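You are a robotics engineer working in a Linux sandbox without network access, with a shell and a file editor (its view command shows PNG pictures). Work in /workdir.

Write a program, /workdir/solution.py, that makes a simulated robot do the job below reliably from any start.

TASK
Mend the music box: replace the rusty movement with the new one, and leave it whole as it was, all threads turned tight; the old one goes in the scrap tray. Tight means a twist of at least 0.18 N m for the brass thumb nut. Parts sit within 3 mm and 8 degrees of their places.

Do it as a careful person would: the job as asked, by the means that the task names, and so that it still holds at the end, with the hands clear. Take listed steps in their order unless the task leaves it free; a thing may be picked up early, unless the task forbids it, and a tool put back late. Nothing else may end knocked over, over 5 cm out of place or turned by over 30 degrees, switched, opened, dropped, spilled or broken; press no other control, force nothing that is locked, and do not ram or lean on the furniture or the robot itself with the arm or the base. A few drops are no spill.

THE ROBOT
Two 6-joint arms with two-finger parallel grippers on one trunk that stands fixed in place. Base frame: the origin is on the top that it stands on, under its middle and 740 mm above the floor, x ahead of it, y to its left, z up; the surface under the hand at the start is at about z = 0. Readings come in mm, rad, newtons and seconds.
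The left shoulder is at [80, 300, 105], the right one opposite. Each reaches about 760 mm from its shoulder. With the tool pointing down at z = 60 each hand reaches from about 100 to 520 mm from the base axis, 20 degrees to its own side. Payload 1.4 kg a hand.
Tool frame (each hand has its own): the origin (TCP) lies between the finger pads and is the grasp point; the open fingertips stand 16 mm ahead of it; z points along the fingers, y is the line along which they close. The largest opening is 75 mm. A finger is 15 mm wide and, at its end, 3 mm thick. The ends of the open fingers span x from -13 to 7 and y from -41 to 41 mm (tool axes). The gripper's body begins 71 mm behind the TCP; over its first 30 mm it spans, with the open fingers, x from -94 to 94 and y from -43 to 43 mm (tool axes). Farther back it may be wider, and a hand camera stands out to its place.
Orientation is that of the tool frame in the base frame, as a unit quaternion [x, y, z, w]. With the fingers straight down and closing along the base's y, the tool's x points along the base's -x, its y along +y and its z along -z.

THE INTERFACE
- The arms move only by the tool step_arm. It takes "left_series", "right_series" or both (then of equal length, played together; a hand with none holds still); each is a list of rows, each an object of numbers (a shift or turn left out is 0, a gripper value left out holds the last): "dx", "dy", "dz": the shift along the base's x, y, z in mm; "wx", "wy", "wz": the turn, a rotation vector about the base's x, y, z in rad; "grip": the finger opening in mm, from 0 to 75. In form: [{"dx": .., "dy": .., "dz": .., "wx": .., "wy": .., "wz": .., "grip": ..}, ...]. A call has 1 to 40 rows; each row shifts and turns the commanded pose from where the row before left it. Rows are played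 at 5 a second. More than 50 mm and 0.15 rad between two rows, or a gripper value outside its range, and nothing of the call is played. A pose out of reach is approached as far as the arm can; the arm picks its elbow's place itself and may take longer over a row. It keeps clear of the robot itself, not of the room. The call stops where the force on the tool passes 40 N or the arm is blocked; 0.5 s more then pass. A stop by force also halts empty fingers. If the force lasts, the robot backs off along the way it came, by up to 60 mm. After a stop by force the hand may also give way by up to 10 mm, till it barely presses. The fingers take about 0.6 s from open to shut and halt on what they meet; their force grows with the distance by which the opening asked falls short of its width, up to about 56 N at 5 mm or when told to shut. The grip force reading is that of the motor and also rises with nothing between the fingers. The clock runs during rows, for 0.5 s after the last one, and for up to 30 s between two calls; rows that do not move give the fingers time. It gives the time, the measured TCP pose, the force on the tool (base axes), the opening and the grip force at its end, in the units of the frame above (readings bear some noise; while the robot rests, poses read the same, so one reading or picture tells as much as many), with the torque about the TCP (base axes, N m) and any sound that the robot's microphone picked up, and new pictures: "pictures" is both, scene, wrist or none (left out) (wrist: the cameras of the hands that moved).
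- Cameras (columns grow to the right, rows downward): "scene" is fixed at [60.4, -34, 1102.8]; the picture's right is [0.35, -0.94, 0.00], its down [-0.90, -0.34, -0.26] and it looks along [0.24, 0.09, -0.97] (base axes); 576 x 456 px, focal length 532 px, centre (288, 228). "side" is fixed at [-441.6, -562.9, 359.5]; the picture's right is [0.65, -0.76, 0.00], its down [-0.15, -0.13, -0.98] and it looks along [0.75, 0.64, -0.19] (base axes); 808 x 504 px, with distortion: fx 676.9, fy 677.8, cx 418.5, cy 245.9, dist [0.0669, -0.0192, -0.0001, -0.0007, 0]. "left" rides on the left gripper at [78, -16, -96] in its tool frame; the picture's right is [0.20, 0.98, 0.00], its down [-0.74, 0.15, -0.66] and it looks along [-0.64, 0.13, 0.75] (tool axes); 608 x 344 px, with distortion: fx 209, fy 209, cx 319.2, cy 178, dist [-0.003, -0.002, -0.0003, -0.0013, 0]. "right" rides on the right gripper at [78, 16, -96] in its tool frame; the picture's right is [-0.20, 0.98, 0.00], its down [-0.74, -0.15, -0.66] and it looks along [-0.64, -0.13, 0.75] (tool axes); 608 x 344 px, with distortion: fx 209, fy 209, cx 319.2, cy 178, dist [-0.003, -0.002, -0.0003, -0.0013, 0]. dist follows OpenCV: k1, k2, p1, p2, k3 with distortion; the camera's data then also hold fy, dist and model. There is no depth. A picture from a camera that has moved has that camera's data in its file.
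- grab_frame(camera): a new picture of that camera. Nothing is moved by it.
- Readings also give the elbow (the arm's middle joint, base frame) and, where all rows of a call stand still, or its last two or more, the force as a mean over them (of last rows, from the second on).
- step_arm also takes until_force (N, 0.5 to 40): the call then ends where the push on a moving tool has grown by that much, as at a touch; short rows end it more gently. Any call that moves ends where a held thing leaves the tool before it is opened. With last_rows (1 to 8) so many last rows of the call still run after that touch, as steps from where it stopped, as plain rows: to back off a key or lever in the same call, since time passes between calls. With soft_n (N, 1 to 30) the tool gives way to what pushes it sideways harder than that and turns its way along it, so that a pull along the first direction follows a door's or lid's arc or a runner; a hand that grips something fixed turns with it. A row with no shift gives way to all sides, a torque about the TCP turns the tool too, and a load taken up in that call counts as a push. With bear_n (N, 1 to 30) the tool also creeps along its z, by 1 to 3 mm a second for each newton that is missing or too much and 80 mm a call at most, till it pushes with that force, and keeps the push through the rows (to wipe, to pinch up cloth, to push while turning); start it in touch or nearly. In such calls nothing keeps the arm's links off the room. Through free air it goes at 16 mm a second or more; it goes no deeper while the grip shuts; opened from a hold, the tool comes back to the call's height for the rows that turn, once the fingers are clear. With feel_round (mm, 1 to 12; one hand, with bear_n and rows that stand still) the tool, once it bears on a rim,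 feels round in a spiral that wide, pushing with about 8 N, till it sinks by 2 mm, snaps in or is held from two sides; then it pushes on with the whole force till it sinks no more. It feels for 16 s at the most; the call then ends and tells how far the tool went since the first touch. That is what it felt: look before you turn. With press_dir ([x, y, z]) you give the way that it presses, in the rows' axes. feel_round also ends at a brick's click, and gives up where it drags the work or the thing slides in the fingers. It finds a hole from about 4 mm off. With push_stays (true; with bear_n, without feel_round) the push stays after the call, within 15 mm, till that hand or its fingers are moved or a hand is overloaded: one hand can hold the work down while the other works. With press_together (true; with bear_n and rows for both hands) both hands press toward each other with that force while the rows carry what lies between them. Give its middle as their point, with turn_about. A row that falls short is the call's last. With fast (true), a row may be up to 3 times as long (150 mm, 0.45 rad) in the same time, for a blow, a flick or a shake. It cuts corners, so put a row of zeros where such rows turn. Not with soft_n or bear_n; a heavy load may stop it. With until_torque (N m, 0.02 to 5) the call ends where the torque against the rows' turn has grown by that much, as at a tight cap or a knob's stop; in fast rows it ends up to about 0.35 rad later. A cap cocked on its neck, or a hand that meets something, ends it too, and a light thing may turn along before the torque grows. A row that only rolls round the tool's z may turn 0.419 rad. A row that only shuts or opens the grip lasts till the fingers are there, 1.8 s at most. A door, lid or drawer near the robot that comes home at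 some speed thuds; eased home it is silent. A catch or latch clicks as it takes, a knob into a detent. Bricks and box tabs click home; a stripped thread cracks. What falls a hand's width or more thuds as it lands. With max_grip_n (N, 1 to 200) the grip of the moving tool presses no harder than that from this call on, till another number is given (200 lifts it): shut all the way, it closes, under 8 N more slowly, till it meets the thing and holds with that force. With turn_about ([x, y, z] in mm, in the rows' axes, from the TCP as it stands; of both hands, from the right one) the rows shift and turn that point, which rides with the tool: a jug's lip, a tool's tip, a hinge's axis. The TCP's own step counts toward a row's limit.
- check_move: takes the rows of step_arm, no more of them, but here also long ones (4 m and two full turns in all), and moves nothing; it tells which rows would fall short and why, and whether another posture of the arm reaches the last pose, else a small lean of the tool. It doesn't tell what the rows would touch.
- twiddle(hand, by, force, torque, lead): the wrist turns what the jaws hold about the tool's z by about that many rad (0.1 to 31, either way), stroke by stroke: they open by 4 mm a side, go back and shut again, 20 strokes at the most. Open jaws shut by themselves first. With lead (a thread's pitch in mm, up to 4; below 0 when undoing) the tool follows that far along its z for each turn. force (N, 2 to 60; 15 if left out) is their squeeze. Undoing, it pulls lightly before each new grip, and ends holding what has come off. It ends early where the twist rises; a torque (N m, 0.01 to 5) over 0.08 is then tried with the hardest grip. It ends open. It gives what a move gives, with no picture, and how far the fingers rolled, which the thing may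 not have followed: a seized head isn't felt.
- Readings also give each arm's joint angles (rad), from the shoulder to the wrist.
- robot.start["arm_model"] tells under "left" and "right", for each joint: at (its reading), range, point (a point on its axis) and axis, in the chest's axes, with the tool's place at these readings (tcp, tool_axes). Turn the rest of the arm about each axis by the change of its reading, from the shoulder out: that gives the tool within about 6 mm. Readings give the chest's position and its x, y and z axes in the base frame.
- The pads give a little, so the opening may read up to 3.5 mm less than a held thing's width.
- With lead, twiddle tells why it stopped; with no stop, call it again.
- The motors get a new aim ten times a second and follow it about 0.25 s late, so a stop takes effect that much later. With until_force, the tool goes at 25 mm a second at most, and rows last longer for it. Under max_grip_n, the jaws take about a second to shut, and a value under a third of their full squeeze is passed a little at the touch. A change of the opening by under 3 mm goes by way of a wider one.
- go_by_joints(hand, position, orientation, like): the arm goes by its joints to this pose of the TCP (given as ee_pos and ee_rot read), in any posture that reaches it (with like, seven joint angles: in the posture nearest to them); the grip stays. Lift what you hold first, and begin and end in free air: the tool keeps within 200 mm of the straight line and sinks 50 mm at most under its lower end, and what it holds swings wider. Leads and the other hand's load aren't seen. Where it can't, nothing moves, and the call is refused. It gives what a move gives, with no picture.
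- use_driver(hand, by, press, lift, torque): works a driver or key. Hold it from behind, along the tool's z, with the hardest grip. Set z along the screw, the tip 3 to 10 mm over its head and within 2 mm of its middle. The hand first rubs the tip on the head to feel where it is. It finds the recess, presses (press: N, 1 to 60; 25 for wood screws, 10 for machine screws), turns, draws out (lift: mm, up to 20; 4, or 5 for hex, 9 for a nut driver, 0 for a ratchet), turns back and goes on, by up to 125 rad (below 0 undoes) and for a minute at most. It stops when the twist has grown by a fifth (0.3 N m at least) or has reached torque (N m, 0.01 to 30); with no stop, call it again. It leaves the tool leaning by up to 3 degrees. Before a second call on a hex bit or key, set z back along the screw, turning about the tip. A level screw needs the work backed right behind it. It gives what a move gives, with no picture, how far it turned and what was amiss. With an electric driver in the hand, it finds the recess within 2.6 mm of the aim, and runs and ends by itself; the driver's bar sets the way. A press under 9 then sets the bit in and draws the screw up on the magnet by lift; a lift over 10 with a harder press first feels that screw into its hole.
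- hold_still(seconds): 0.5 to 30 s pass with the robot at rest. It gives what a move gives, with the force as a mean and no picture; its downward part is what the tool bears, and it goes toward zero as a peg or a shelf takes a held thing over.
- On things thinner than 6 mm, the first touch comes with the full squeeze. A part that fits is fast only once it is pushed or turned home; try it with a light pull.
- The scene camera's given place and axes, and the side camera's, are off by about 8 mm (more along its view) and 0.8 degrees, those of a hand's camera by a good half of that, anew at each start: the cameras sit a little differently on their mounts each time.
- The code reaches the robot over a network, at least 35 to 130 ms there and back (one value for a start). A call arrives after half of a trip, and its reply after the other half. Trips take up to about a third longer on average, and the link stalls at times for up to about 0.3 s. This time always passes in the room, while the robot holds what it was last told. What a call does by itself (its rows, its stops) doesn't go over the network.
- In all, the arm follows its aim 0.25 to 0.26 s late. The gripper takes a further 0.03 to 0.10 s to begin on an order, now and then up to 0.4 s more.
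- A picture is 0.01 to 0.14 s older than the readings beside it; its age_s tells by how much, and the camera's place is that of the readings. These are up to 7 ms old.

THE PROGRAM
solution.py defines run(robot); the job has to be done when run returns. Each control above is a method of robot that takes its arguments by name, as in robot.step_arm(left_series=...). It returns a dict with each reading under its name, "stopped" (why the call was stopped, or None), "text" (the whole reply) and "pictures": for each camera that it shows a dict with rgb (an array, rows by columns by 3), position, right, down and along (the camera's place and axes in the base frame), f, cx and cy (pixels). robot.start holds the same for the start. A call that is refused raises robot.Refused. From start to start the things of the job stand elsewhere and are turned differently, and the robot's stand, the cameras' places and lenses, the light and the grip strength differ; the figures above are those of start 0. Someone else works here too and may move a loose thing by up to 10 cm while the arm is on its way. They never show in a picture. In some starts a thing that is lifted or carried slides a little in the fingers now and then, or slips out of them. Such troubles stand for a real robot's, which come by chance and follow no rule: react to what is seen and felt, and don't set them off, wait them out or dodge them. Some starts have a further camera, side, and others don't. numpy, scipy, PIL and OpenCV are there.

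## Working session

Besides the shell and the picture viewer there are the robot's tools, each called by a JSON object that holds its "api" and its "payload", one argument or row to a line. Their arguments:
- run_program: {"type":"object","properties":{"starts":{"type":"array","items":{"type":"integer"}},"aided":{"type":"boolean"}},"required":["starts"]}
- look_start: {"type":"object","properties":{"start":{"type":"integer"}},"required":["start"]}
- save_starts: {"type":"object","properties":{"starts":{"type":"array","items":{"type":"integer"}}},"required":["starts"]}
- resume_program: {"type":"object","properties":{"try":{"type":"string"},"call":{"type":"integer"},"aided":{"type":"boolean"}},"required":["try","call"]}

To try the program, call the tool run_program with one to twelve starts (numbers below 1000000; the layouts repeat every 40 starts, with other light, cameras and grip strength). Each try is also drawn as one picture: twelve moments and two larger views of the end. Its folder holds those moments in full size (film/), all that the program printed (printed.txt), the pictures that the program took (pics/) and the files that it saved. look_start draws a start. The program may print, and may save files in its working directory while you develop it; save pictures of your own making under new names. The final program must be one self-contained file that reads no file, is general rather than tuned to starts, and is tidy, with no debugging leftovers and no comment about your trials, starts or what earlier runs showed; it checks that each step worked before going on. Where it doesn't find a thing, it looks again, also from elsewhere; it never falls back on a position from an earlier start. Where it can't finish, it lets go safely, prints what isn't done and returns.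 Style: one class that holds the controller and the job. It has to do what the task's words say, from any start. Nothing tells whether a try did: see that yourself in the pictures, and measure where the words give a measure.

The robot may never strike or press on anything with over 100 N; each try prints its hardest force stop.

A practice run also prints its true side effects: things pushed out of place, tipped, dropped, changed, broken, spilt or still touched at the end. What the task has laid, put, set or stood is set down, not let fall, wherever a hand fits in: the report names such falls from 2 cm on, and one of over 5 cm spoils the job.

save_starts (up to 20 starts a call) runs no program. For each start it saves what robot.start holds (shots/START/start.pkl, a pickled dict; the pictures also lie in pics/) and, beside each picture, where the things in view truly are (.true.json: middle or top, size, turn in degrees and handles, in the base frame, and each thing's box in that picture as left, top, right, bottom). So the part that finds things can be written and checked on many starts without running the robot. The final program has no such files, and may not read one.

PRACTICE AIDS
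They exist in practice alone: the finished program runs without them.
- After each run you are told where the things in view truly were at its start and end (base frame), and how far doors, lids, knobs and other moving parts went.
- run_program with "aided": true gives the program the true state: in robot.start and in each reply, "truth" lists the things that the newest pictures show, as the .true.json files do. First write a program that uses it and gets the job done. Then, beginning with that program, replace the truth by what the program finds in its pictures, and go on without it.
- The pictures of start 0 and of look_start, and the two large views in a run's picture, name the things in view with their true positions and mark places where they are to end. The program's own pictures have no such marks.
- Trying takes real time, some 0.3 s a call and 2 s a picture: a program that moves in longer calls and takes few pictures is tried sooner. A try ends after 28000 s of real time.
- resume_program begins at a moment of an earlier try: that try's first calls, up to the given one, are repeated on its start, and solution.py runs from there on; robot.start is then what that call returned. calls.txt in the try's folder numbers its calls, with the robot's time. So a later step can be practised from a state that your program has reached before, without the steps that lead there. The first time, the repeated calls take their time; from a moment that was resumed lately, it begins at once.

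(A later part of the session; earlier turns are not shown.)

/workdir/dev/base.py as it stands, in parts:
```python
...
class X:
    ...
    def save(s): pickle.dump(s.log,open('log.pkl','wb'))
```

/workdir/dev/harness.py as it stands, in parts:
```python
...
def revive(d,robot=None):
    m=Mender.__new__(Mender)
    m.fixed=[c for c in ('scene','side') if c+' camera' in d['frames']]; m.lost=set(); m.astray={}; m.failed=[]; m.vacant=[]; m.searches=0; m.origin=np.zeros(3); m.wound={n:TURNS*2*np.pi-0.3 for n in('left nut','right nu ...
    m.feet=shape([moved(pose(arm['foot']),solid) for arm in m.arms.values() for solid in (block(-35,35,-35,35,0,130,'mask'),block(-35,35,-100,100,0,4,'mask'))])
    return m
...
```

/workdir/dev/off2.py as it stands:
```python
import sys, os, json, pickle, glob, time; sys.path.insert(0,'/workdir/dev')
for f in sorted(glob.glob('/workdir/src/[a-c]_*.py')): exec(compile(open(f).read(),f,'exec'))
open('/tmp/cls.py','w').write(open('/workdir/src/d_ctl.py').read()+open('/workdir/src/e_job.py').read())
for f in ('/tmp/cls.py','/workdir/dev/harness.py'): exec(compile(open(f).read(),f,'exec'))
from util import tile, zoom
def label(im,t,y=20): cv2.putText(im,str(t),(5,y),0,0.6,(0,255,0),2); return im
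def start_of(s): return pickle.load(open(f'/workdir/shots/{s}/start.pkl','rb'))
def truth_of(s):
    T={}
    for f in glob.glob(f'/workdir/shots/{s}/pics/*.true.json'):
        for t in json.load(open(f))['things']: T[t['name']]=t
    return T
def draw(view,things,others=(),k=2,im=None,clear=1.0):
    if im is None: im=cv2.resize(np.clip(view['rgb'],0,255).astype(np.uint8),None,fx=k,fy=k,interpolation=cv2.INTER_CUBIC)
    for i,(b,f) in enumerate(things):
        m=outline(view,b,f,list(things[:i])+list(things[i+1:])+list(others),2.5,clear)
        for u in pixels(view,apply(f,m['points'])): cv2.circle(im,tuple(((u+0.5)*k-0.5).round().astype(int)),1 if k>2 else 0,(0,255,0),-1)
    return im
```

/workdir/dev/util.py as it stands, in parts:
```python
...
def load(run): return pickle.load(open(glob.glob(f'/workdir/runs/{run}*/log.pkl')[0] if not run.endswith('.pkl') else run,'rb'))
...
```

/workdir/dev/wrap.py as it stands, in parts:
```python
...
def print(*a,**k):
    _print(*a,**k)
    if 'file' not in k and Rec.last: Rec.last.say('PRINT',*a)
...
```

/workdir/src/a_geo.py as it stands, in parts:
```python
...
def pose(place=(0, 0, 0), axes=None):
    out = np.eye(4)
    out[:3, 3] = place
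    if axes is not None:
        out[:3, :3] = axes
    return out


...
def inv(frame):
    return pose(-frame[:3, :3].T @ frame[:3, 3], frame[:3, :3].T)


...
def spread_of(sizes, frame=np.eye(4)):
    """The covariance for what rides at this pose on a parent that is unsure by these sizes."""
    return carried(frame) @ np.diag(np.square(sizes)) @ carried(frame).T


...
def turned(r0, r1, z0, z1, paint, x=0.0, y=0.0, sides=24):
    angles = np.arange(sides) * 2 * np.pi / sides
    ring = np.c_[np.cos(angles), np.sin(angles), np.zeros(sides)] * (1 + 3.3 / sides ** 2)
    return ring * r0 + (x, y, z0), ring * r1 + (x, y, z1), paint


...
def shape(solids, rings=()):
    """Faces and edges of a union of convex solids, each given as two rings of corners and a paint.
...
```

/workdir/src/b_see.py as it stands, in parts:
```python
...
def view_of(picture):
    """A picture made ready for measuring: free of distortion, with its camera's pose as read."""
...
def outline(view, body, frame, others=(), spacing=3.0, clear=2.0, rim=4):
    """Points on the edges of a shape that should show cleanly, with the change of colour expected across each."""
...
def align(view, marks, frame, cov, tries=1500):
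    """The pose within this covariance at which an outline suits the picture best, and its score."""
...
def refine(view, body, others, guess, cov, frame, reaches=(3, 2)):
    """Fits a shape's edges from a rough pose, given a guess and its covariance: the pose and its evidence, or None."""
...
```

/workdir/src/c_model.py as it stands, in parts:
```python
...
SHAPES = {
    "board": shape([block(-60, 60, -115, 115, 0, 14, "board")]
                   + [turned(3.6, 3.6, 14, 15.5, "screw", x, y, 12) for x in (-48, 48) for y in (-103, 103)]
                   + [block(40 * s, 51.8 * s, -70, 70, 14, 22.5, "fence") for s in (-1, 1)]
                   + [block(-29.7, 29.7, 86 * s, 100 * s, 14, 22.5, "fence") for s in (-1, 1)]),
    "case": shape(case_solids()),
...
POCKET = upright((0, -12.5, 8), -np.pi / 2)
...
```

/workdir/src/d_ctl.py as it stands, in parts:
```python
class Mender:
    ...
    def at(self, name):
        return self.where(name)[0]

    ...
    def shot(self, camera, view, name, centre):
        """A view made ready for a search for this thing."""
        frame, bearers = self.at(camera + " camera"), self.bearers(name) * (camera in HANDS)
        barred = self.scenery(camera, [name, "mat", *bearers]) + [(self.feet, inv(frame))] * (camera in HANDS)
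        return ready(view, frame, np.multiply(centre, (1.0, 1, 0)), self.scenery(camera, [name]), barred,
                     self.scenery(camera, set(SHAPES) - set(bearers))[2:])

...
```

{"api": "run_program", "payload": {
  "starts": [4010,4013,4015,4016,4018,4022,4024,4026,4027,4029,4031,4033]
}}

```text
start 4010: the program ran to its end; ended at 1020 s after 490 calls; force stops 0; side effects: none; picture: runs/045_start4010/film.png
truly, at the start (base frame, mm): new movement middle [39.0, -130.0, 37.0], turned -5.0 degrees; pale wooden cover middle [240.0, 30.0, 58.0], turned -90.0 degrees; silver ring dish middle [240.0, 30.0, 70.0], turned -90.0 degrees; pink ring cone middle [240.0, 30.0, 103.0], turned -90.0 degrees; brass thumb nut middle [240.0, 97.0, 69.0], turned -90.0 degrees; brass thumb nut middle [240.0, -37.0, 69.0], turned -90.0 degrees; music scrap top [390.0, -193.0, 4.0], turned -118.0 degrees; scrap tray middle [390.0, -193.0, 11.0], turned -118.0 degrees; leaflet middle [479.0, 164.0, 133.0], turned -100.0 degrees; blue parts mat middle [190.0, -180.0, 3.0], turned -90.0 degrees; music box case middle [240.0, 30.0, 44.0], turned -90.0 degrees
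truly, at the end (base frame, mm): new movement middle [240.0, 16.0, 59.0], turned -91.0 degrees; pale wooden cover middle [240.0, 30.0, 58.0], turned -90.0 degrees; silver ring dish middle [240.0, 29.0, 69.0], turned -91.0 degrees; pink ring cone middle [241.0, 29.0, 103.0], turned -90.0 degrees; brass thumb nut middle [241.0, 97.0, 69.0], turned -121.0 degrees; brass thumb nut middle [239.0, -37.0, 69.0], turned -163.0 degrees; rusty movement middle [389.0, -195.0, 41.0], turned -118.0 degrees; music scrap top [390.0, -193.0, 4.0], turned -118.0 degrees; blue parts mat middle [190.0, -180.0, 3.0], turned -90.0 degrees; scrap tray middle [390.0, -193.0, 11.0], turned -118.0 degrees; leaflet middle [479.0, 164.0, 133.0], turned -100.0 degrees
The music box is mended.

start 4013: the program ran to its end; ended at 1056 s after 510 calls; force stops 0; side effects: none; picture: runs/045_start4013/film.png
truly, at the start (base frame, mm): new movement middle [60.0, -97.0, 37.0], turned 18.0 degrees; pale wooden cover middle [290.0, 30.0, 58.0], turned -90.0 degrees; silver ring dish middle [290.0, 30.0, 70.0], turned -90.0 degrees; pink ring cone middle [290.0, 30.0, 103.0], turned -90.0 degrees; brass thumb nut middle [290.0, 97.0, 69.0], turned -90.0 degrees; brass thumb nut middle [290.0, -37.0, 69.0], turned -90.0 degrees; music scrap top [432.0, -189.0, 4.0], turned -94.0 degrees; scrap tray middle [432.0, -189.0, 11.0], turned -94.0 degrees; leaflet middle [485.0, 121.0, 133.0], turned -93.0 degrees; blue parts mat middle [240.0, -180.0, 3.0], turned -90.0 degrees; music box case middle [290.0, 30.0, 44.0], turned -90.0 degrees
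truly, at the end (base frame, mm): new movement middle [289.0, 16.0, 59.0], turned -91.0 degrees; pale wooden cover middle [290.0, 29.0, 58.0], turned -91.0 degrees; silver ring dish middle [290.0, 29.0, 69.0], turned -91.0 degrees; pink ring cone middle [290.0, 29.0, 103.0], turned -89.0 degrees; brass thumb nut middle [291.0, 97.0, 69.0], turned -91.0 degrees; brass thumb nut middle [289.0, -37.0, 69.0], turned -151.0 degrees; rusty movement middle [435.0, -189.0, 41.0], turned 82.0 degrees; music scrap top [432.0, -189.0, 4.0], turned -94.0 degrees; blue parts mat middle [240.0, -180.0, 3.0], turned -90.0 degrees; scrap tray middle [432.0, -189.0, 11.0], turned -94.0 degrees
The music box is mended.

start 4015: the program ran to its end; ended at 554 s after 260 calls; force stops 0; side effects: none; picture: runs/045_start4015/film.png
truly, at the start (base frame, mm): new movement middle [25.0, -146.0, 42.0], turned -98.0 degrees; pale wooden cover middle [190.0, 30.0, 58.0], turned -90.0 degrees; silver ring dish middle [190.0, 30.0, 70.0], turned -90.0 degrees; pink ring cone middle [190.0, 30.0, 103.0], turned -90.0 degrees; brass thumb nut middle [190.0, 97.0, 69.0], turned -90.0 degrees; brass thumb nut middle [190.0, -37.0, 69.0], turned -90.0 degrees; music scrap top [192.0, -232.0, 4.0], turned -89.0 degrees; scrap tray middle [192.0, -232.0, 11.0], turned -89.0 degrees; leaflet middle [463.0, 86.0, 133.0], turned -96.0 degrees; music box case middle [190.0, 30.0, 44.0], turned -90.0 degrees; blue parts mat middle [64.0, -172.0, 2.0], turned -99.0 degrees
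truly, at the end (base frame, mm): new movement middle [2.0, -140.0, 40.0], turned -90.0 degrees; pale wooden cover middle [336.0, -241.0, 4.0], turned -90.0 degrees; silver ring dish middle [327.0, 247.0, 6.0], turned -68.0 degrees; pink ring cone middle [273.0, 201.0, 28.0], turned -91.0 degrees; brass thumb nut middle [323.0, 126.0, 7.0], turned -84.0 degrees; brass thumb nut middle [309.0, -116.0, 7.0], turned -36.0 degrees; rusty movement middle [192.0, -233.0, 41.0], turned -180.0 degrees; music scrap top [192.0, -232.0, 4.0], turned -89.0 degrees; scrap tray middle [192.0, -232.0, 11.0], turned -89.0 degrees; blue parts mat middle [64.0, -172.0, 2.0], turned -99.0 degrees
Trying again: a move ended early: stopped in row 9 (left hand): the held thing left the tool; the commanded pose is now the measured one
Trying again: a move ended early: out of reach
Trying again: a move ended early: out of reach
Trying again: a move ended early: out of reach
Trying again: a move ended early: out of reach
Trying again: a move ended early: out of reach
Trying again: a move ended early: out of reach
Trying again: a move ended early: out of reach
Trying again: a move ended early: out of reach
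Trying again: a move ended early: out of reach
Trying again: a move ended early: out of reach
Trying again: a move ended early: out of reach
Trying again: a move ended early: out of reach
Trying again: a move ended early: out of reach
Stopped, as the new movement couldn't be moved. Not done: fit the new movement; fit the cover; fit the right nut; tighten the right nut; fit the left nut; tighten the left nut; fit the dish; fit the cone; clear the hands.

start 4016: the program ran to its end; ended at 1019 s after 488 calls; force stops 0; side effects: none; picture: runs/045_start4016/film.png
truly, at the start (base frame, mm): new movement middle [138.0, -131.0, 40.0], turned 81.0 degrees; pale wooden cover middle [240.0, 80.0, 58.0], turned -90.0 degrees; silver ring dish middle [240.0, 80.0, 70.0], turned -90.0 degrees; pink ring cone middle [240.0, 80.0, 103.0], turned -90.0 degrees; brass thumb nut middle [240.0, 147.0, 69.0], turned -90.0 degrees; brass thumb nut middle [240.0, 13.0, 69.0], turned -90.0 degrees; music scrap top [352.0, -156.0, 4.0], turned -116.0 degrees; scrap tray middle [352.0, -156.0, 11.0], turned -116.0 degrees; leaflet middle [442.0, 162.0, 133.0], turned -87.0 degrees; music box case middle [240.0, 80.0, 44.0], turned -90.0 degrees; blue parts mat middle [199.0, -150.0, 2.0], turned -96.0 degrees
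truly, at the end (base frame, mm): new movement middle [240.0, 67.0, 59.0], turned -91.0 degrees; pale wooden cover middle [241.0, 81.0, 58.0], turned -91.0 degrees; silver ring dish middle [240.0, 79.0, 69.0], turned -90.0 degrees; pink ring cone middle [241.0, 79.0, 103.0], turned -89.0 degrees; brass thumb nut middle [241.0, 147.0, 69.0], turned -74.0 degrees; brass thumb nut middle [239.0, 13.0, 69.0], turned -100.0 degrees; rusty movement middle [353.0, -157.0, 41.0], turned -117.0 degrees; music scrap top [352.0, -156.0, 4.0], turned -116.0 degrees; blue parts mat middle [199.0, -150.0, 3.0], turned -96.0 degrees; scrap tray middle [352.0, -156.0, 11.0], turned -116.0 degrees; leaflet middle [442.0, 162.0, 133.0], turned -87.0 degrees; music box case middle [240.0, 80.0, 44.0], turned -91.0 degrees
The music box is mended.

start 4018: the program ran to its end; ended at 1036 s after 504 calls; force stops 0; side effects: none; picture: runs/045_start4018/film.png
truly, at the start (base frame, mm): new movement middle [211.0, 75.0, 37.0], turned 24.0 degrees; pale wooden cover middle [340.0, 130.0, 58.0], turned -90.0 degrees; silver ring dish middle [340.0, 130.0, 70.0], turned -90.0 degrees; pink ring cone middle [340.0, 130.0, 103.0], turned -90.0 degrees; brass thumb nut middle [340.0, 197.0, 69.0], turned -90.0 degrees; brass thumb nut middle [340.0, 63.0, 69.0], turned -90.0 degrees; music scrap top [421.0, -66.0, 4.0], turned -80.0 degrees; music box case middle [340.0, 130.0, 44.0], turned -90.0 degrees; scrap tray middle [421.0, -66.0, 11.0], turned -80.0 degrees; blue parts mat middle [290.0, -80.0, 3.0], turned -90.0 degrees; leaflet middle [611.0, 70.0, 133.0], turned -89.0 degrees
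truly, at the end (base frame, mm): new movement middle [340.0, 116.0, 59.0], turned -91.0 degrees; pale wooden cover middle [339.0, 130.0, 58.0], turned -91.0 degrees; silver ring dish middle [340.0, 129.0, 70.0], turned -92.0 degrees; pink ring cone middle [340.0, 129.0, 103.0], turned -91.0 degrees; brass thumb nut middle [341.0, 197.0, 69.0], turned -144.0 degrees; brass thumb nut middle [339.0, 63.0, 69.0], turned -14.0 degrees; rusty movement middle [422.0, -66.0, 41.0], turned 10.0 degrees; music scrap top [421.0, -66.0, 4.0], turned -80.0 degrees; music box case middle [340.0, 130.0, 44.0], turned -91.0 degrees; blue parts mat middle [290.0, -80.0, 3.0], turned -90.0 degrees
Trying again: a move ended early: stopped in row 8 (left hand): the held thing left the tool; the commanded pose is now the measured one
Trying again: a move ended early: stopped in row 8 (left hand): the held thing left the tool; the commanded pose is now the measured one
The music box is mended.

start 4022: the program ran to its end; ended at 1513 s after 366 calls; force stops 0; side effects: none; picture: runs/045_start4022/film.png
truly, at the start (base frame, mm): new movement middle [120.0, -25.0, 37.0], turned -139.0 degrees; pale wooden cover middle [340.0, 80.0, 58.0], turned -90.0 degrees; silver ring dish middle [340.0, 80.0, 70.0], turned -90.0 degrees; pink ring cone middle [340.0, 80.0, 103.0], turned -90.0 degrees; brass thumb nut middle [340.0, 147.0, 69.0], turned -90.0 degrees; brass thumb nut middle [340.0, 13.0, 69.0], turned -90.0 degrees; music scrap top [421.0, -159.0, 4.0], turned -97.0 degrees; scrap tray middle [421.0, -159.0, 11.0], turned -97.0 degrees; blue parts mat middle [290.0, -130.0, 3.0], turned -90.0 degrees; music box case middle [340.0, 80.0, 44.0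], turned -90.0 degrees; leaflet middle [599.0, 34.0, 133.0], turned -91.0 degrees
truly, at the end (base frame, mm): new movement middle [120.0, -25.0, 37.0], turned -139.0 degrees; pale wooden cover middle [260.0, 321.0, 4.0], turned -91.0 degrees; silver ring dish middle [410.0, 296.0, 6.0], turned -23.0 degrees; pink ring cone middle [337.0, 270.0, 28.0], turned 157.0 degrees; brass thumb nut middle [335.0, 347.0, 7.0], turned -36.0 degrees; brass thumb nut middle [210.0, 148.0, 7.0], turned -78.0 degrees; rusty movement middle [340.0, 77.0, 63.0], turned -93.0 degrees; music scrap top [421.0, -159.0, 4.0], turned -97.0 degrees; blue parts mat middle [290.0, -130.0, 3.0], turned -90.0 degrees; scrap tray middle [421.0, -159.0, 11.0], turned -97.0 degrees; music box case middle [340.0, 80.0, 44.0], turned -90.0 degrees
Trying again: a move ended early: stopped in row 17 (left hand): the held thing left the tool; the commanded pose is now the measured one
Trying again: a move ended early: stopped in row 10 (right hand): the held thing left the tool; the commanded pose is now the measured one
Trying again: the rusty movement can't be found
Trying again: the rusty movement can't be found
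Trying again: the rusty movement can't be found
Trying again: the rusty movement can't be found
Trying again: the rusty movement can't be found
Trying again: the rusty movement can't be found
Trying again: the rusty movement can't be found
Trying again: the rusty movement can't be found
Trying again: the rusty movement can't be found
Trying again: the rusty movement can't be found
Stopped, as the rusty movement couldn't be moved. Not done: scrap the rusty movement; fit the new movement; fit the cover; fit the right nut; tighten the right nut; fit the left nut; tighten the left nut; fit the dish; fit the cone; clear the hands.

start 4024: the program ran to its end; ended at 1004 s after 502 calls; force stops 0; side effects: none; picture: runs/045_start4024/film.png
truly, at the start (base frame, mm): new movement middle [143.0, -4.0, 37.0], turned -86.0 degrees; pale wooden cover middle [290.0, -20.0, 58.0], turned -90.0 degrees; silver ring dish middle [290.0, -20.0, 70.0], turned -90.0 degrees; pink ring cone middle [290.0, -20.0, 103.0], turned -90.0 degrees; brass thumb nut middle [290.0, 47.0, 69.0], turned -90.0 degrees; brass thumb nut middle [290.0, -87.0, 69.0], turned -90.0 degrees; music scrap top [372.0, -248.0, 4.0], turned -96.0 degrees; scrap tray middle [372.0, -248.0, 11.0], turned -96.0 degrees; blue parts mat middle [240.0, -230.0, 3.0], turned -90.0 degrees; music box case middle [290.0, -20.0, 44.0], turned -90.0 degrees; leaflet middle [556.0, 20.0, 133.0], turned -91.0 degrees
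truly, at the end (base frame, mm): new movement middle [290.0, -33.0, 59.0], turned -90.0 degrees; pale wooden cover middle [290.0, -21.0, 58.0], turned -91.0 degrees; silver ring dish middle [289.0, -20.0, 70.0], turned -92.0 degrees; pink ring cone middle [290.0, -19.0, 103.0], turned -93.0 degrees; brass thumb nut middle [291.0, 47.0, 69.0], turned -42.0 degrees; brass thumb nut middle [289.0, -87.0, 69.0], turned -170.0 degrees; rusty movement middle [371.0, -249.0, 41.0], turned 174.0 degrees; music scrap top [372.0, -248.0, 4.0], turned -96.0 degrees; blue parts mat middle [240.0, -230.0, 3.0], turned -90.0 degrees; scrap tray middle [372.0, -248.0, 11.0], turned -96.0 degrees
The music box is mended.

start 4026: the program ran to its end; ended at 1023 s after 469 calls; force stops 0; side effects: none; picture: runs/045_start4026/film.png
truly, at the start (base frame, mm): new movement middle [83.0, -75.0, 40.0], turned 73.0 degrees; pale wooden cover middle [290.0, 130.0, 58.0], turned -90.0 degrees; silver ring dish middle [290.0, 130.0, 70.0], turned -90.0 degrees; pink ring cone middle [290.0, 130.0, 103.0], turned -90.0 degrees; brass thumb nut middle [290.0, 197.0, 69.0], turned -90.0 degrees; brass thumb nut middle [290.0, 63.0, 69.0], turned -90.0 degrees; music scrap top [256.0, -60.0, 4.0], turned -105.0 degrees; leaflet middle [529.0, 128.0, 133.0], turned -91.0 degrees; music box case middle [290.0, 130.0, 44.0], turned -90.0 degrees; scrap tray middle [256.0, -60.0, 11.0], turned -105.0 degrees; blue parts mat middle [151.0, -36.0, 2.0], turned -115.0 degrees
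truly, at the end (base frame, mm): new movement middle [290.0, 116.0, 59.0], turned -90.0 degrees; pale wooden cover middle [290.0, 130.0, 58.0], turned -91.0 degrees; silver ring dish middle [289.0, 129.0, 69.0], turned -90.0 degrees; pink ring cone middle [289.0, 129.0, 103.0], turned -79.0 degrees; brass thumb nut middle [291.0, 197.0, 69.0], turned -27.0 degrees; brass thumb nut middle [289.0, 63.0, 69.0], turned -132.0 degrees; rusty movement middle [256.0, -61.0, 41.0], turned -106.0 degrees; music scrap top [256.0, -60.0, 4.0], turned -105.0 degrees; music box case middle [290.0, 130.0, 44.0], turned -91.0 degrees
The music box is mended.

start 4027: the program ran to its end; ended at 1215 s after 560 calls; force stops 0; side effects: none; picture: runs/045_start4027/film.png
truly, at the start (base frame, mm): new movement middle [212.0, 149.0, 37.0], turned -43.0 degrees; pale wooden cover middle [340.0, 130.0, 58.0], turned -90.0 degrees; silver ring dish middle [340.0, 130.0, 70.0], turned -90.0 degrees; pink ring cone middle [340.0, 130.0, 103.0], turned -90.0 degrees; brass thumb nut middle [340.0, 197.0, 69.0], turned -90.0 degrees; brass thumb nut middle [340.0, 63.0, 69.0], turned -90.0 degrees; music scrap top [487.0, -116.0, 4.0], turned -99.0 degrees; music box case middle [340.0, 130.0, 44.0], turned -90.0 degrees; leaflet middle [606.0, 205.0, 133.0], turned -94.0 degrees; scrap tray middle [487.0, -116.0, 11.0], turned -99.0 degrees; blue parts mat middle [290.0, -80.0, 3.0], turned -90.0 degrees
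truly, at the end (base frame, mm): new movement middle [340.0, 116.0, 59.0], turned -91.0 degrees; pale wooden cover middle [340.0, 129.0, 58.0], turned -90.0 degrees; silver ring dish middle [341.0, 129.0, 70.0], turned -116.0 degrees; pink ring cone middle [340.0, 129.0, 103.0], turned -88.0 degrees; brass thumb nut middle [341.0, 197.0, 69.0], turned -72.0 degrees; brass thumb nut middle [339.0, 63.0, 69.0], turned -73.0 degrees; rusty movement middle [488.0, -116.0, 41.0], turned -8.0 degrees; music scrap top [487.0, -116.0, 4.0], turned -99.0 degrees; music box case middle [340.0, 130.0, 44.0], turned -91.0 degrees
Trying again: a move ended early: stopped in row 10 (left hand): the held thing left the tool; the commanded pose is now the measured one
Trying again: a move ended early: stopped in row 7 (left hand): the held thing left the tool; the commanded pose is now the measured one
The music box is mended.

start 4029: the program ran to its end; ended at 1051 s after 522 calls; force stops 0; side effects: none; picture: runs/045_start4029/film.png
truly, at the start (base frame, mm): new movement middle [231.0, -267.0, 40.0], turned 153.0 degrees; pale wooden cover middle [340.0, -20.0, 58.0], turned -90.0 degrees; silver ring dish middle [340.0, -20.0, 70.0], turned -90.0 degrees; pink ring cone middle [340.0, -20.0, 103.0], turned -90.0 degrees; brass thumb nut middle [340.0, 47.0, 69.0], turned -90.0 degrees; brass thumb nut middle [340.0, -87.0, 69.0], turned -90.0 degrees; music scrap top [431.0, -229.0, 4.0], turned -95.0 degrees; scrap tray middle [431.0, -229.0, 11.0], turned -95.0 degrees; blue parts mat middle [301.0, -230.0, 2.0], turned -80.0 degrees; music box case middle [340.0, -20.0, 44.0], turned -90.0 degrees; leaflet middle [628.0, -71.0, 133.0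], turned -89.0 degrees
truly, at the end (base frame, mm): new movement middle [340.0, -33.0, 59.0], turned -90.0 degrees; pale wooden cover middle [340.0, -20.0, 58.0], turned -91.0 degrees; silver ring dish middle [340.0, -19.0, 70.0], turned -91.0 degrees; pink ring cone middle [340.0, -19.0, 103.0], turned -92.0 degrees; brass thumb nut middle [341.0, 47.0, 69.0], turned -76.0 degrees; brass thumb nut middle [339.0, -87.0, 69.0], turned -37.0 degrees; rusty movement middle [430.0, -229.0, 41.0], turned -95.0 degrees; music scrap top [431.0, -229.0, 4.0], turned -95.0 degrees; blue parts mat middle [301.0, -230.0, 3.0], turned -80.0 degrees; scrap tray middle [431.0, -229.0, 11.0], turned -95.0 degrees
The music box is mended.

start 4031: the program ran to its end; ended at 1168 s after 550 calls; force stops 0; side effects: none; picture: runs/045_start4031/film.png
truly, at the start (base frame, mm): new movement middle [9.0, -158.0, 37.0], turned -133.0 degrees; pale wooden cover middle [240.0, 80.0, 58.0], turned -90.0 degrees; silver ring dish middle [240.0, 80.0, 70.0], turned -90.0 degrees; pink ring cone middle [240.0, 80.0, 103.0], turned -90.0 degrees; brass thumb nut middle [240.0, 147.0, 69.0], turned -90.0 degrees; brass thumb nut middle [240.0, 13.0, 69.0], turned -90.0 degrees; music scrap top [334.0, -140.0, 4.0], turned -114.0 degrees; leaflet middle [449.0, 205.0, 133.0], turned -90.0 degrees; scrap tray middle [334.0, -140.0, 11.0], turned -114.0 degrees; music box case middle [240.0, 80.0, 44.0], turned -90.0 degrees; blue parts mat middle [190.0, -130.0, 3.0], turned -90.0 degrees
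truly, at the end (base frame, mm): new movement middle [240.0, 66.0, 59.0], turned -90.0 degrees; pale wooden cover middle [240.0, 79.0, 58.0], turned -90.0 degrees; silver ring dish middle [240.0, 79.0, 70.0], turned -87.0 degrees; pink ring cone middle [240.0, 79.0, 103.0], turned -90.0 degrees; brass thumb nut middle [241.0, 147.0, 69.0], turned -117.0 degrees; brass thumb nut middle [239.0, 13.0, 69.0], turned -10.0 degrees; rusty movement middle [334.0, -142.0, 41.0], turned -115.0 degrees; music scrap top [334.0, -140.0, 4.0], turned -114.0 degrees; leaflet middle [449.0, 205.0, 133.0], turned -90.0 degrees; blue parts mat middle [190.0, -130.0, 3.0], turned -90.0 degrees; scrap tray middle [334.0, -140.0, 11.0], turned -114.0 degrees; music box case middle [240.0, 80.0, 44.0], turned -91.0 degrees
Trying again: a move ended early: stopped in row 8 (left hand): the held thing left the tool; the commanded pose is now the measured one
Trying again: no hand can get at the left nut
Trying again: no hand can get at the left nut
The music box is mended.

start 4033: the program ran to its end; ended at 988 s after 535 calls; force stops 0; side effects: none; picture: runs/045_start4033/film.png
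truly, at the start (base frame, mm): new movement middle [29.0, -130.0, 37.0], turned 17.0 degrees; pale wooden cover middle [190.0, 130.0, 58.0], turned -90.0 degrees; silver ring dish middle [190.0, 130.0, 70.0], turned -90.0 degrees; pink ring cone middle [190.0, 130.0, 103.0], turned -90.0 degrees; brass thumb nut middle [190.0, 197.0, 69.0], turned -90.0 degrees; brass thumb nut middle [190.0, 63.0, 69.0], turned -90.0 degrees; music scrap top [365.0, -69.0, 4.0], turned -81.0 degrees; leaflet middle [470.0, 241.0, 133.0], turned -90.0 degrees; music box case middle [190.0, 130.0, 44.0], turned -90.0 degrees; scrap tray middle [365.0, -69.0, 11.0], turned -81.0 degrees; blue parts mat middle [140.0, -80.0, 3.0], turned -90.0 degrees; white stock tub middle [518.0, -694.0, 35.0], turned -90.0 degrees
truly, at the end (base frame, mm): new movement middle [190.0, 117.0, 59.0], turned -90.0 degrees; pale wooden cover middle [190.0, 130.0, 58.0], turned -91.0 degrees; silver ring dish middle [190.0, 130.0, 70.0], turned -95.0 degrees; pink ring cone middle [190.0, 130.0, 103.0], turned -90.0 degrees; brass thumb nut middle [191.0, 197.0, 69.0], turned -132.0 degrees; brass thumb nut middle [189.0, 63.0, 69.0], turned -98.0 degrees; rusty movement middle [364.0, -69.0, 41.0], turned -81.0 degrees; music scrap top [365.0, -69.0, 4.0], turned -81.0 degrees; leaflet middle [470.0, 241.0, 133.0], turned -90.0 degrees; music box case middle [190.0, 130.0, 44.0], turned -91.0 degrees; white stock tub middle [518.0, -694.0, 35.0], turned -90.0 degrees; pink stock tub middle [512.0, -762.0, 35.0], turned -90.0 degrees; blue parts mat middle [140.0, -80.0, 3.0], turned -90.0 degrees
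The music box is mended.
```

```bash
cd /workdir; tail -75 runs/045_start4015/calls.txt | awk '{printf "%s:%s:%s  ", $1,$2,substr($4,1,5)} END{print ""}'; cat /tmp/f.py; grep -n "PLAIN" src/*.py; python3 - <<'E'
from PIL import Image, ImageDraw
import glob,json
im=Image.new('RGB',(486*4,275*2+380))
for row,(d,a,b) in enumerate((('runs/045_start4015',-6,None),('runs/045_start4022',-6,-2))):
    fs=sorted(glob.glob(d+'/pics/*.png'),key=lambda f:int(f.split('/')[-1].split('_')[0]))
    fs=[f for f in fs if f.endswith(('left.png','right.png'))][-4:]
    for i,f in enumerate(fs):
        p=Image.open(f).convert('RGB').resize((486,275)); ImageDraw.Draw(p).text((4,4),f.split('/')[-1],fill=(255,255,0)); im.paste(p,(i*486,row*275)); print(f,json.load(open(f[:-3]+'json'))['position'])
for i,f in enumerate(sorted(glob.glob('runs/045_start4015/film/*'))[-4:]):
    p=Image.open(f).convert('RGB').resize((480,380)); ImageDraw.Draw(p).text((4,4),f.split('/')[-1],fill=(255,255,0)); im.paste(p,(i*486,550))
im.save('/tmp/two.png')
E
```

```text
186:411.6:step_  187:411.7:grab_  188:414.1:step_  189:415.6:step_  190:417.0:step_  191:418.4:step_  192:420.8:step_  193:420.9:grab_  194:426.5:step_  195:426.5:grab_  196:428.8:step_  197:430.0:step_  198:431.2:step_  199:431.3:grab_  200:432.0:check  201:436.3:step_  202:436.3:grab_  203:440.1:step_  204:440.1:grab_  205:442.5:step_  206:444.7:step_  207:444.8:grab_  208:451.5:step_  209:451.6:grab_  210:457.2:step_  211:457.3:grab_  212:459.7:step_  213:460.9:step_  214:463.1:step_  215:463.1:grab_  216:471.4:step_  217:472.1:check  218:472.2:check  219:472.3:check  220:480.9:step_  221:484.5:step_  222:484.6:grab_  223:501.3:check  224:502.7:step_  225:502.8:grab_  226:506.6:step_  227:506.7:grab_  228:508.9:step_  229:510.7:step_  230:512.3:step_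  231:512.4:grab_  232:515.1:step_  233:516.5:step_  234:522.3:step_  235:523.3:step_  236:524.2:step_  237:525.2:step_  238:526.2:step_  239:527.2:step_  240:528.1:step_  241:529.1:step_  242:530.0:step_  243:531.0:step_  244:531.9:step_  245:532.9:step_  246:533.8:step_  247:534.8:step_  248:535.7:step_  249:536.7:step_  250:537.7:step_  251:538.7:step_  252:539.6:step_  253:540.6:step_  254:541.5:step_  255:542.5:step_  256:543.5:step_  257:544.5:step_  258:545.4:step_  259:546.6:step_  260:553.7:step_  
exec(open('/workdir/dev/off2.py').read())
keep=pickle.load(open('/tmp/rusty.pkl','rb')); name='rusty movement'; mode=sys.argv[1]
if mode=='b':
    PLAIN=tuple(p for p in PLAIN if p!='rust'); SHAPES[name]=shape(movement_solids('rust','rust','rust','rust'))
for ks,true in (((424,426,428),0),((520,522,524),18),((687,689,691),48)):
    shots=[]
    for k in ks:
        d,c=keep[k]; m=revive(pickle.loads(pickle.dumps(d))); shots.append(m.shot('left',view_of(c[2]['pictures']['left']),name,m.astray[name]))
    out=[]; t=time.process_time()
    for y in range(-18,49,6):
        f=m.at('case')@pose((0,y,0 if y==0 else 5))@POCKET
        G=np.array([polish(s,SHAPES[name],f,0.08,False)[1] for s in shots]); sc,me=G[:,2]@G[:,:2]/max(G[:,2].sum(),1.5)
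        out.append('%d:%.2f,%.2f'%(y,sc,me))
    print(mode,true,*out,'share',G[:,2],'cpu %.0f'%(time.process_time()-t),flush=True)
src/a_geo.py:109:PLAIN = ("fence", "case", "finger", "dark", "pink", "rail", "tray", "paper", "mat", "rust", "plate")
src/a_geo.py:157:        patches += [1000 + PAINT[paint]] * (n + 2) if paint in PLAIN else own
runs/045_start4015/pics/257_left.png [112.2, -119.4, 217.5]
runs/045_start4015/pics/260_left.png [116.7, -119.2, 223.0]
runs/045_start4015/pics/263_left.png [115.3, -121.7, 145.1]
runs/045_start4015/pics/267_left.png [113.1, -122.0, 169.3]
runs/045_start4022/pics/401_right.png [302.8, -411.8, 244.4]
runs/045_start4022/pics/408_right.png [111.7, -527.7, 249.2]
runs/045_start4022/pics/410_right.png [169.1, -405.4, 250.3]
runs/045_start4022/pics/412_right.png [303.4, -412.9, 244.3]
```

View /tmp/two.png

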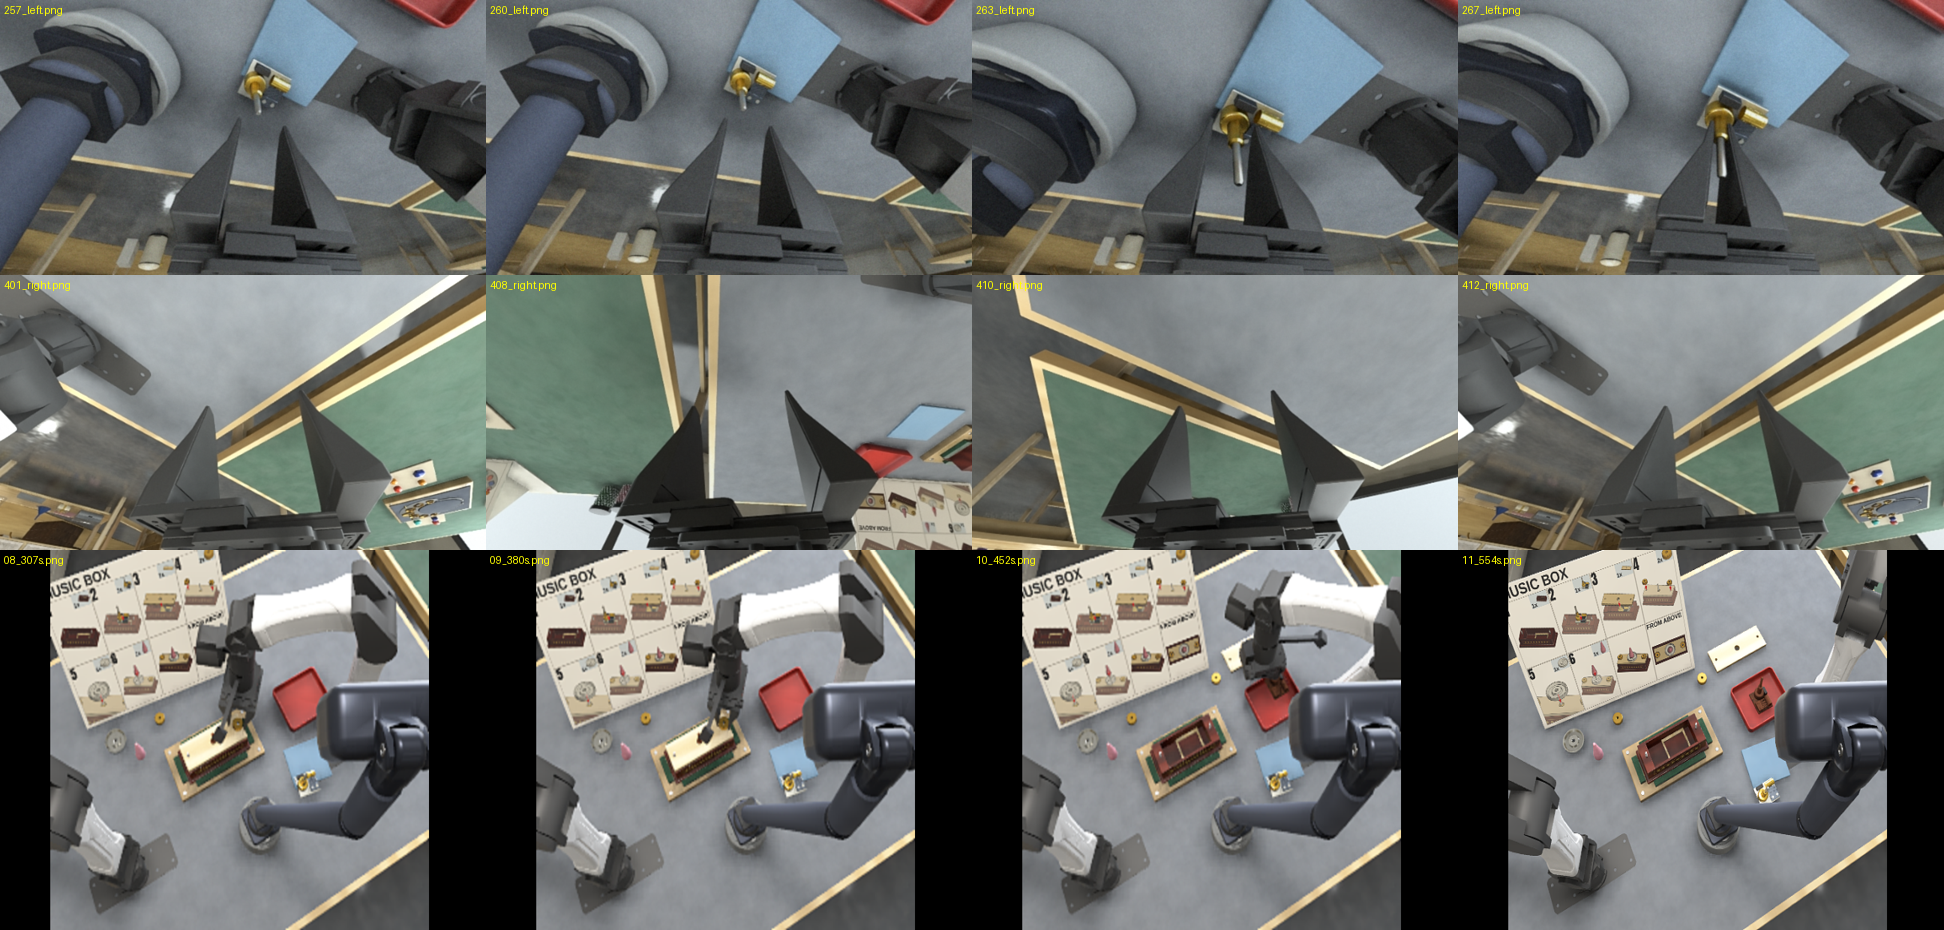

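```bash
cd /workdir; export OMP_NUM_THREADS=1 OPENBLAS_NUM_THREADS=1; cat > /tmp/g.py <<'E'
exec(open('/workdir/dev/off2.py').read())
keep=pickle.load(open('/tmp/rusty.pkl','rb')); name='rusty movement'; mode=sys.argv[1]
body=SHAPES[name] if mode=='a' else shape([turned(12, 12, 2.7, 16.8, 'rust', -12.5),turned(5.9, 5.9, 16.8, 41.4, 'rust', -12.5, sides=16), turned(3, 3, 41.4, 73, 'rust', -12.5, sides=12)])
def traced(shot, body, frame, cov):
    seen = inv(shot["camera"]) @ frame
    marks = outline(shot, body, seen, shot["others"], 4.0, 1.0)
    fit = len(marks["points"]) > 9 and refine(shot, body, shot["others"], seen, cov, align(shot, marks, seen, cov, 300)[0])
    return (fit[3], shot["camera"] @ fit[0]) if fit else (0.0, frame)
for ks,true in (((424,426,428),0),((520,522,524),18),((687,689,691),48)):
    shots=[]
    for k in ks:
        d,c=keep[k]; m=revive(pickle.loads(pickle.dumps(d))); shots.append(m.shot('left',view_of(c[2]['pictures']['left']),name,m.astray[name]))
    out=[]; t=time.process_time()
    for y in range(-18,49,6):
        f=m.at('case')@pose((0,y,0 if y==0 else 4))@POCKET
        G=[traced(s,body,f,spread_of([2,1,1.5,0.05,0.05,0.05]))[0] for s in shots]
        out.append('%d:%.2f/%.2f'%(y,np.mean(G),max(G)))
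    print(mode,true,*out,'cpu %.0f'%(time.process_time()-t),flush=True)
E
(timeout 50 python3 /tmp/g.py a > /tmp/ga.txt 2>&1 & timeout 50 python3 /tmp/g.py b > /tmp/gb.txt 2>&1; wait); cat /tmp/ga.txt /tmp/gb.txt
```

```text
a 0 -18:0.01/0.02 -12:0.16/0.36 -6:0.28/0.37 0:0.25/0.30 6:0.21/0.26 12:0.09/0.17 18:0.02/0.04 24:0.03/0.06 30:0.04/0.08 36:0.02/0.04 42:0.03/0.03 48:0.05/0.07 cpu 1
a 18 -18:0.02/0.03 -12:0.04/0.08 -6:0.08/0.16 0:0.13/0.17 6:0.10/0.14 12:0.15/0.19 18:0.18/0.25 24:0.17/0.27 30:0.07/0.18 36:0.02/0.04 42:0.04/0.07 48:0.06/0.10 cpu 1
a 48 -18:0.02/0.03 -12:0.03/0.05 -6:0.09/0.14 0:0.17/0.40 6:0.14/0.37 12:0.07/0.16 18:0.08/0.10 24:0.04/0.05 30:0.03/0.04 36:0.15/0.27 42:0.16/0.25 48:0.13/0.16 cpu 1
b 0 -18:0.01/0.02 -12:0.09/0.12 -6:0.19/0.26 0:0.31/0.39 6:0.22/0.28 12:0.09/0.13 18:0.05/0.06 24:0.03/0.04 30:0.03/0.04 36:0.01/0.02 42:0.02/0.03 48:0.01/0.01 cpu 0
b 18 -18:0.03/0.05 -12:0.05/0.07 -6:0.05/0.07 0:0.05/0.08 6:0.08/0.13 12:0.15/0.22 18:0.21/0.31 24:0.15/0.25 30:0.09/0.17 36:0.04/0.09 42:0.03/0.05 48:0.02/0.03 cpu 0
b 48 -18:0.04/0.08 -12:0.03/0.05 -6:0.03/0.06 0:0.01/0.02 6:0.02/0.05 12:0.08/0.10 18:0.05/0.07 24:0.05/0.05 30:0.04/0.05 36:0.17/0.29 42:0.14/0.16 48:0.12/0.15 cpu 0
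```

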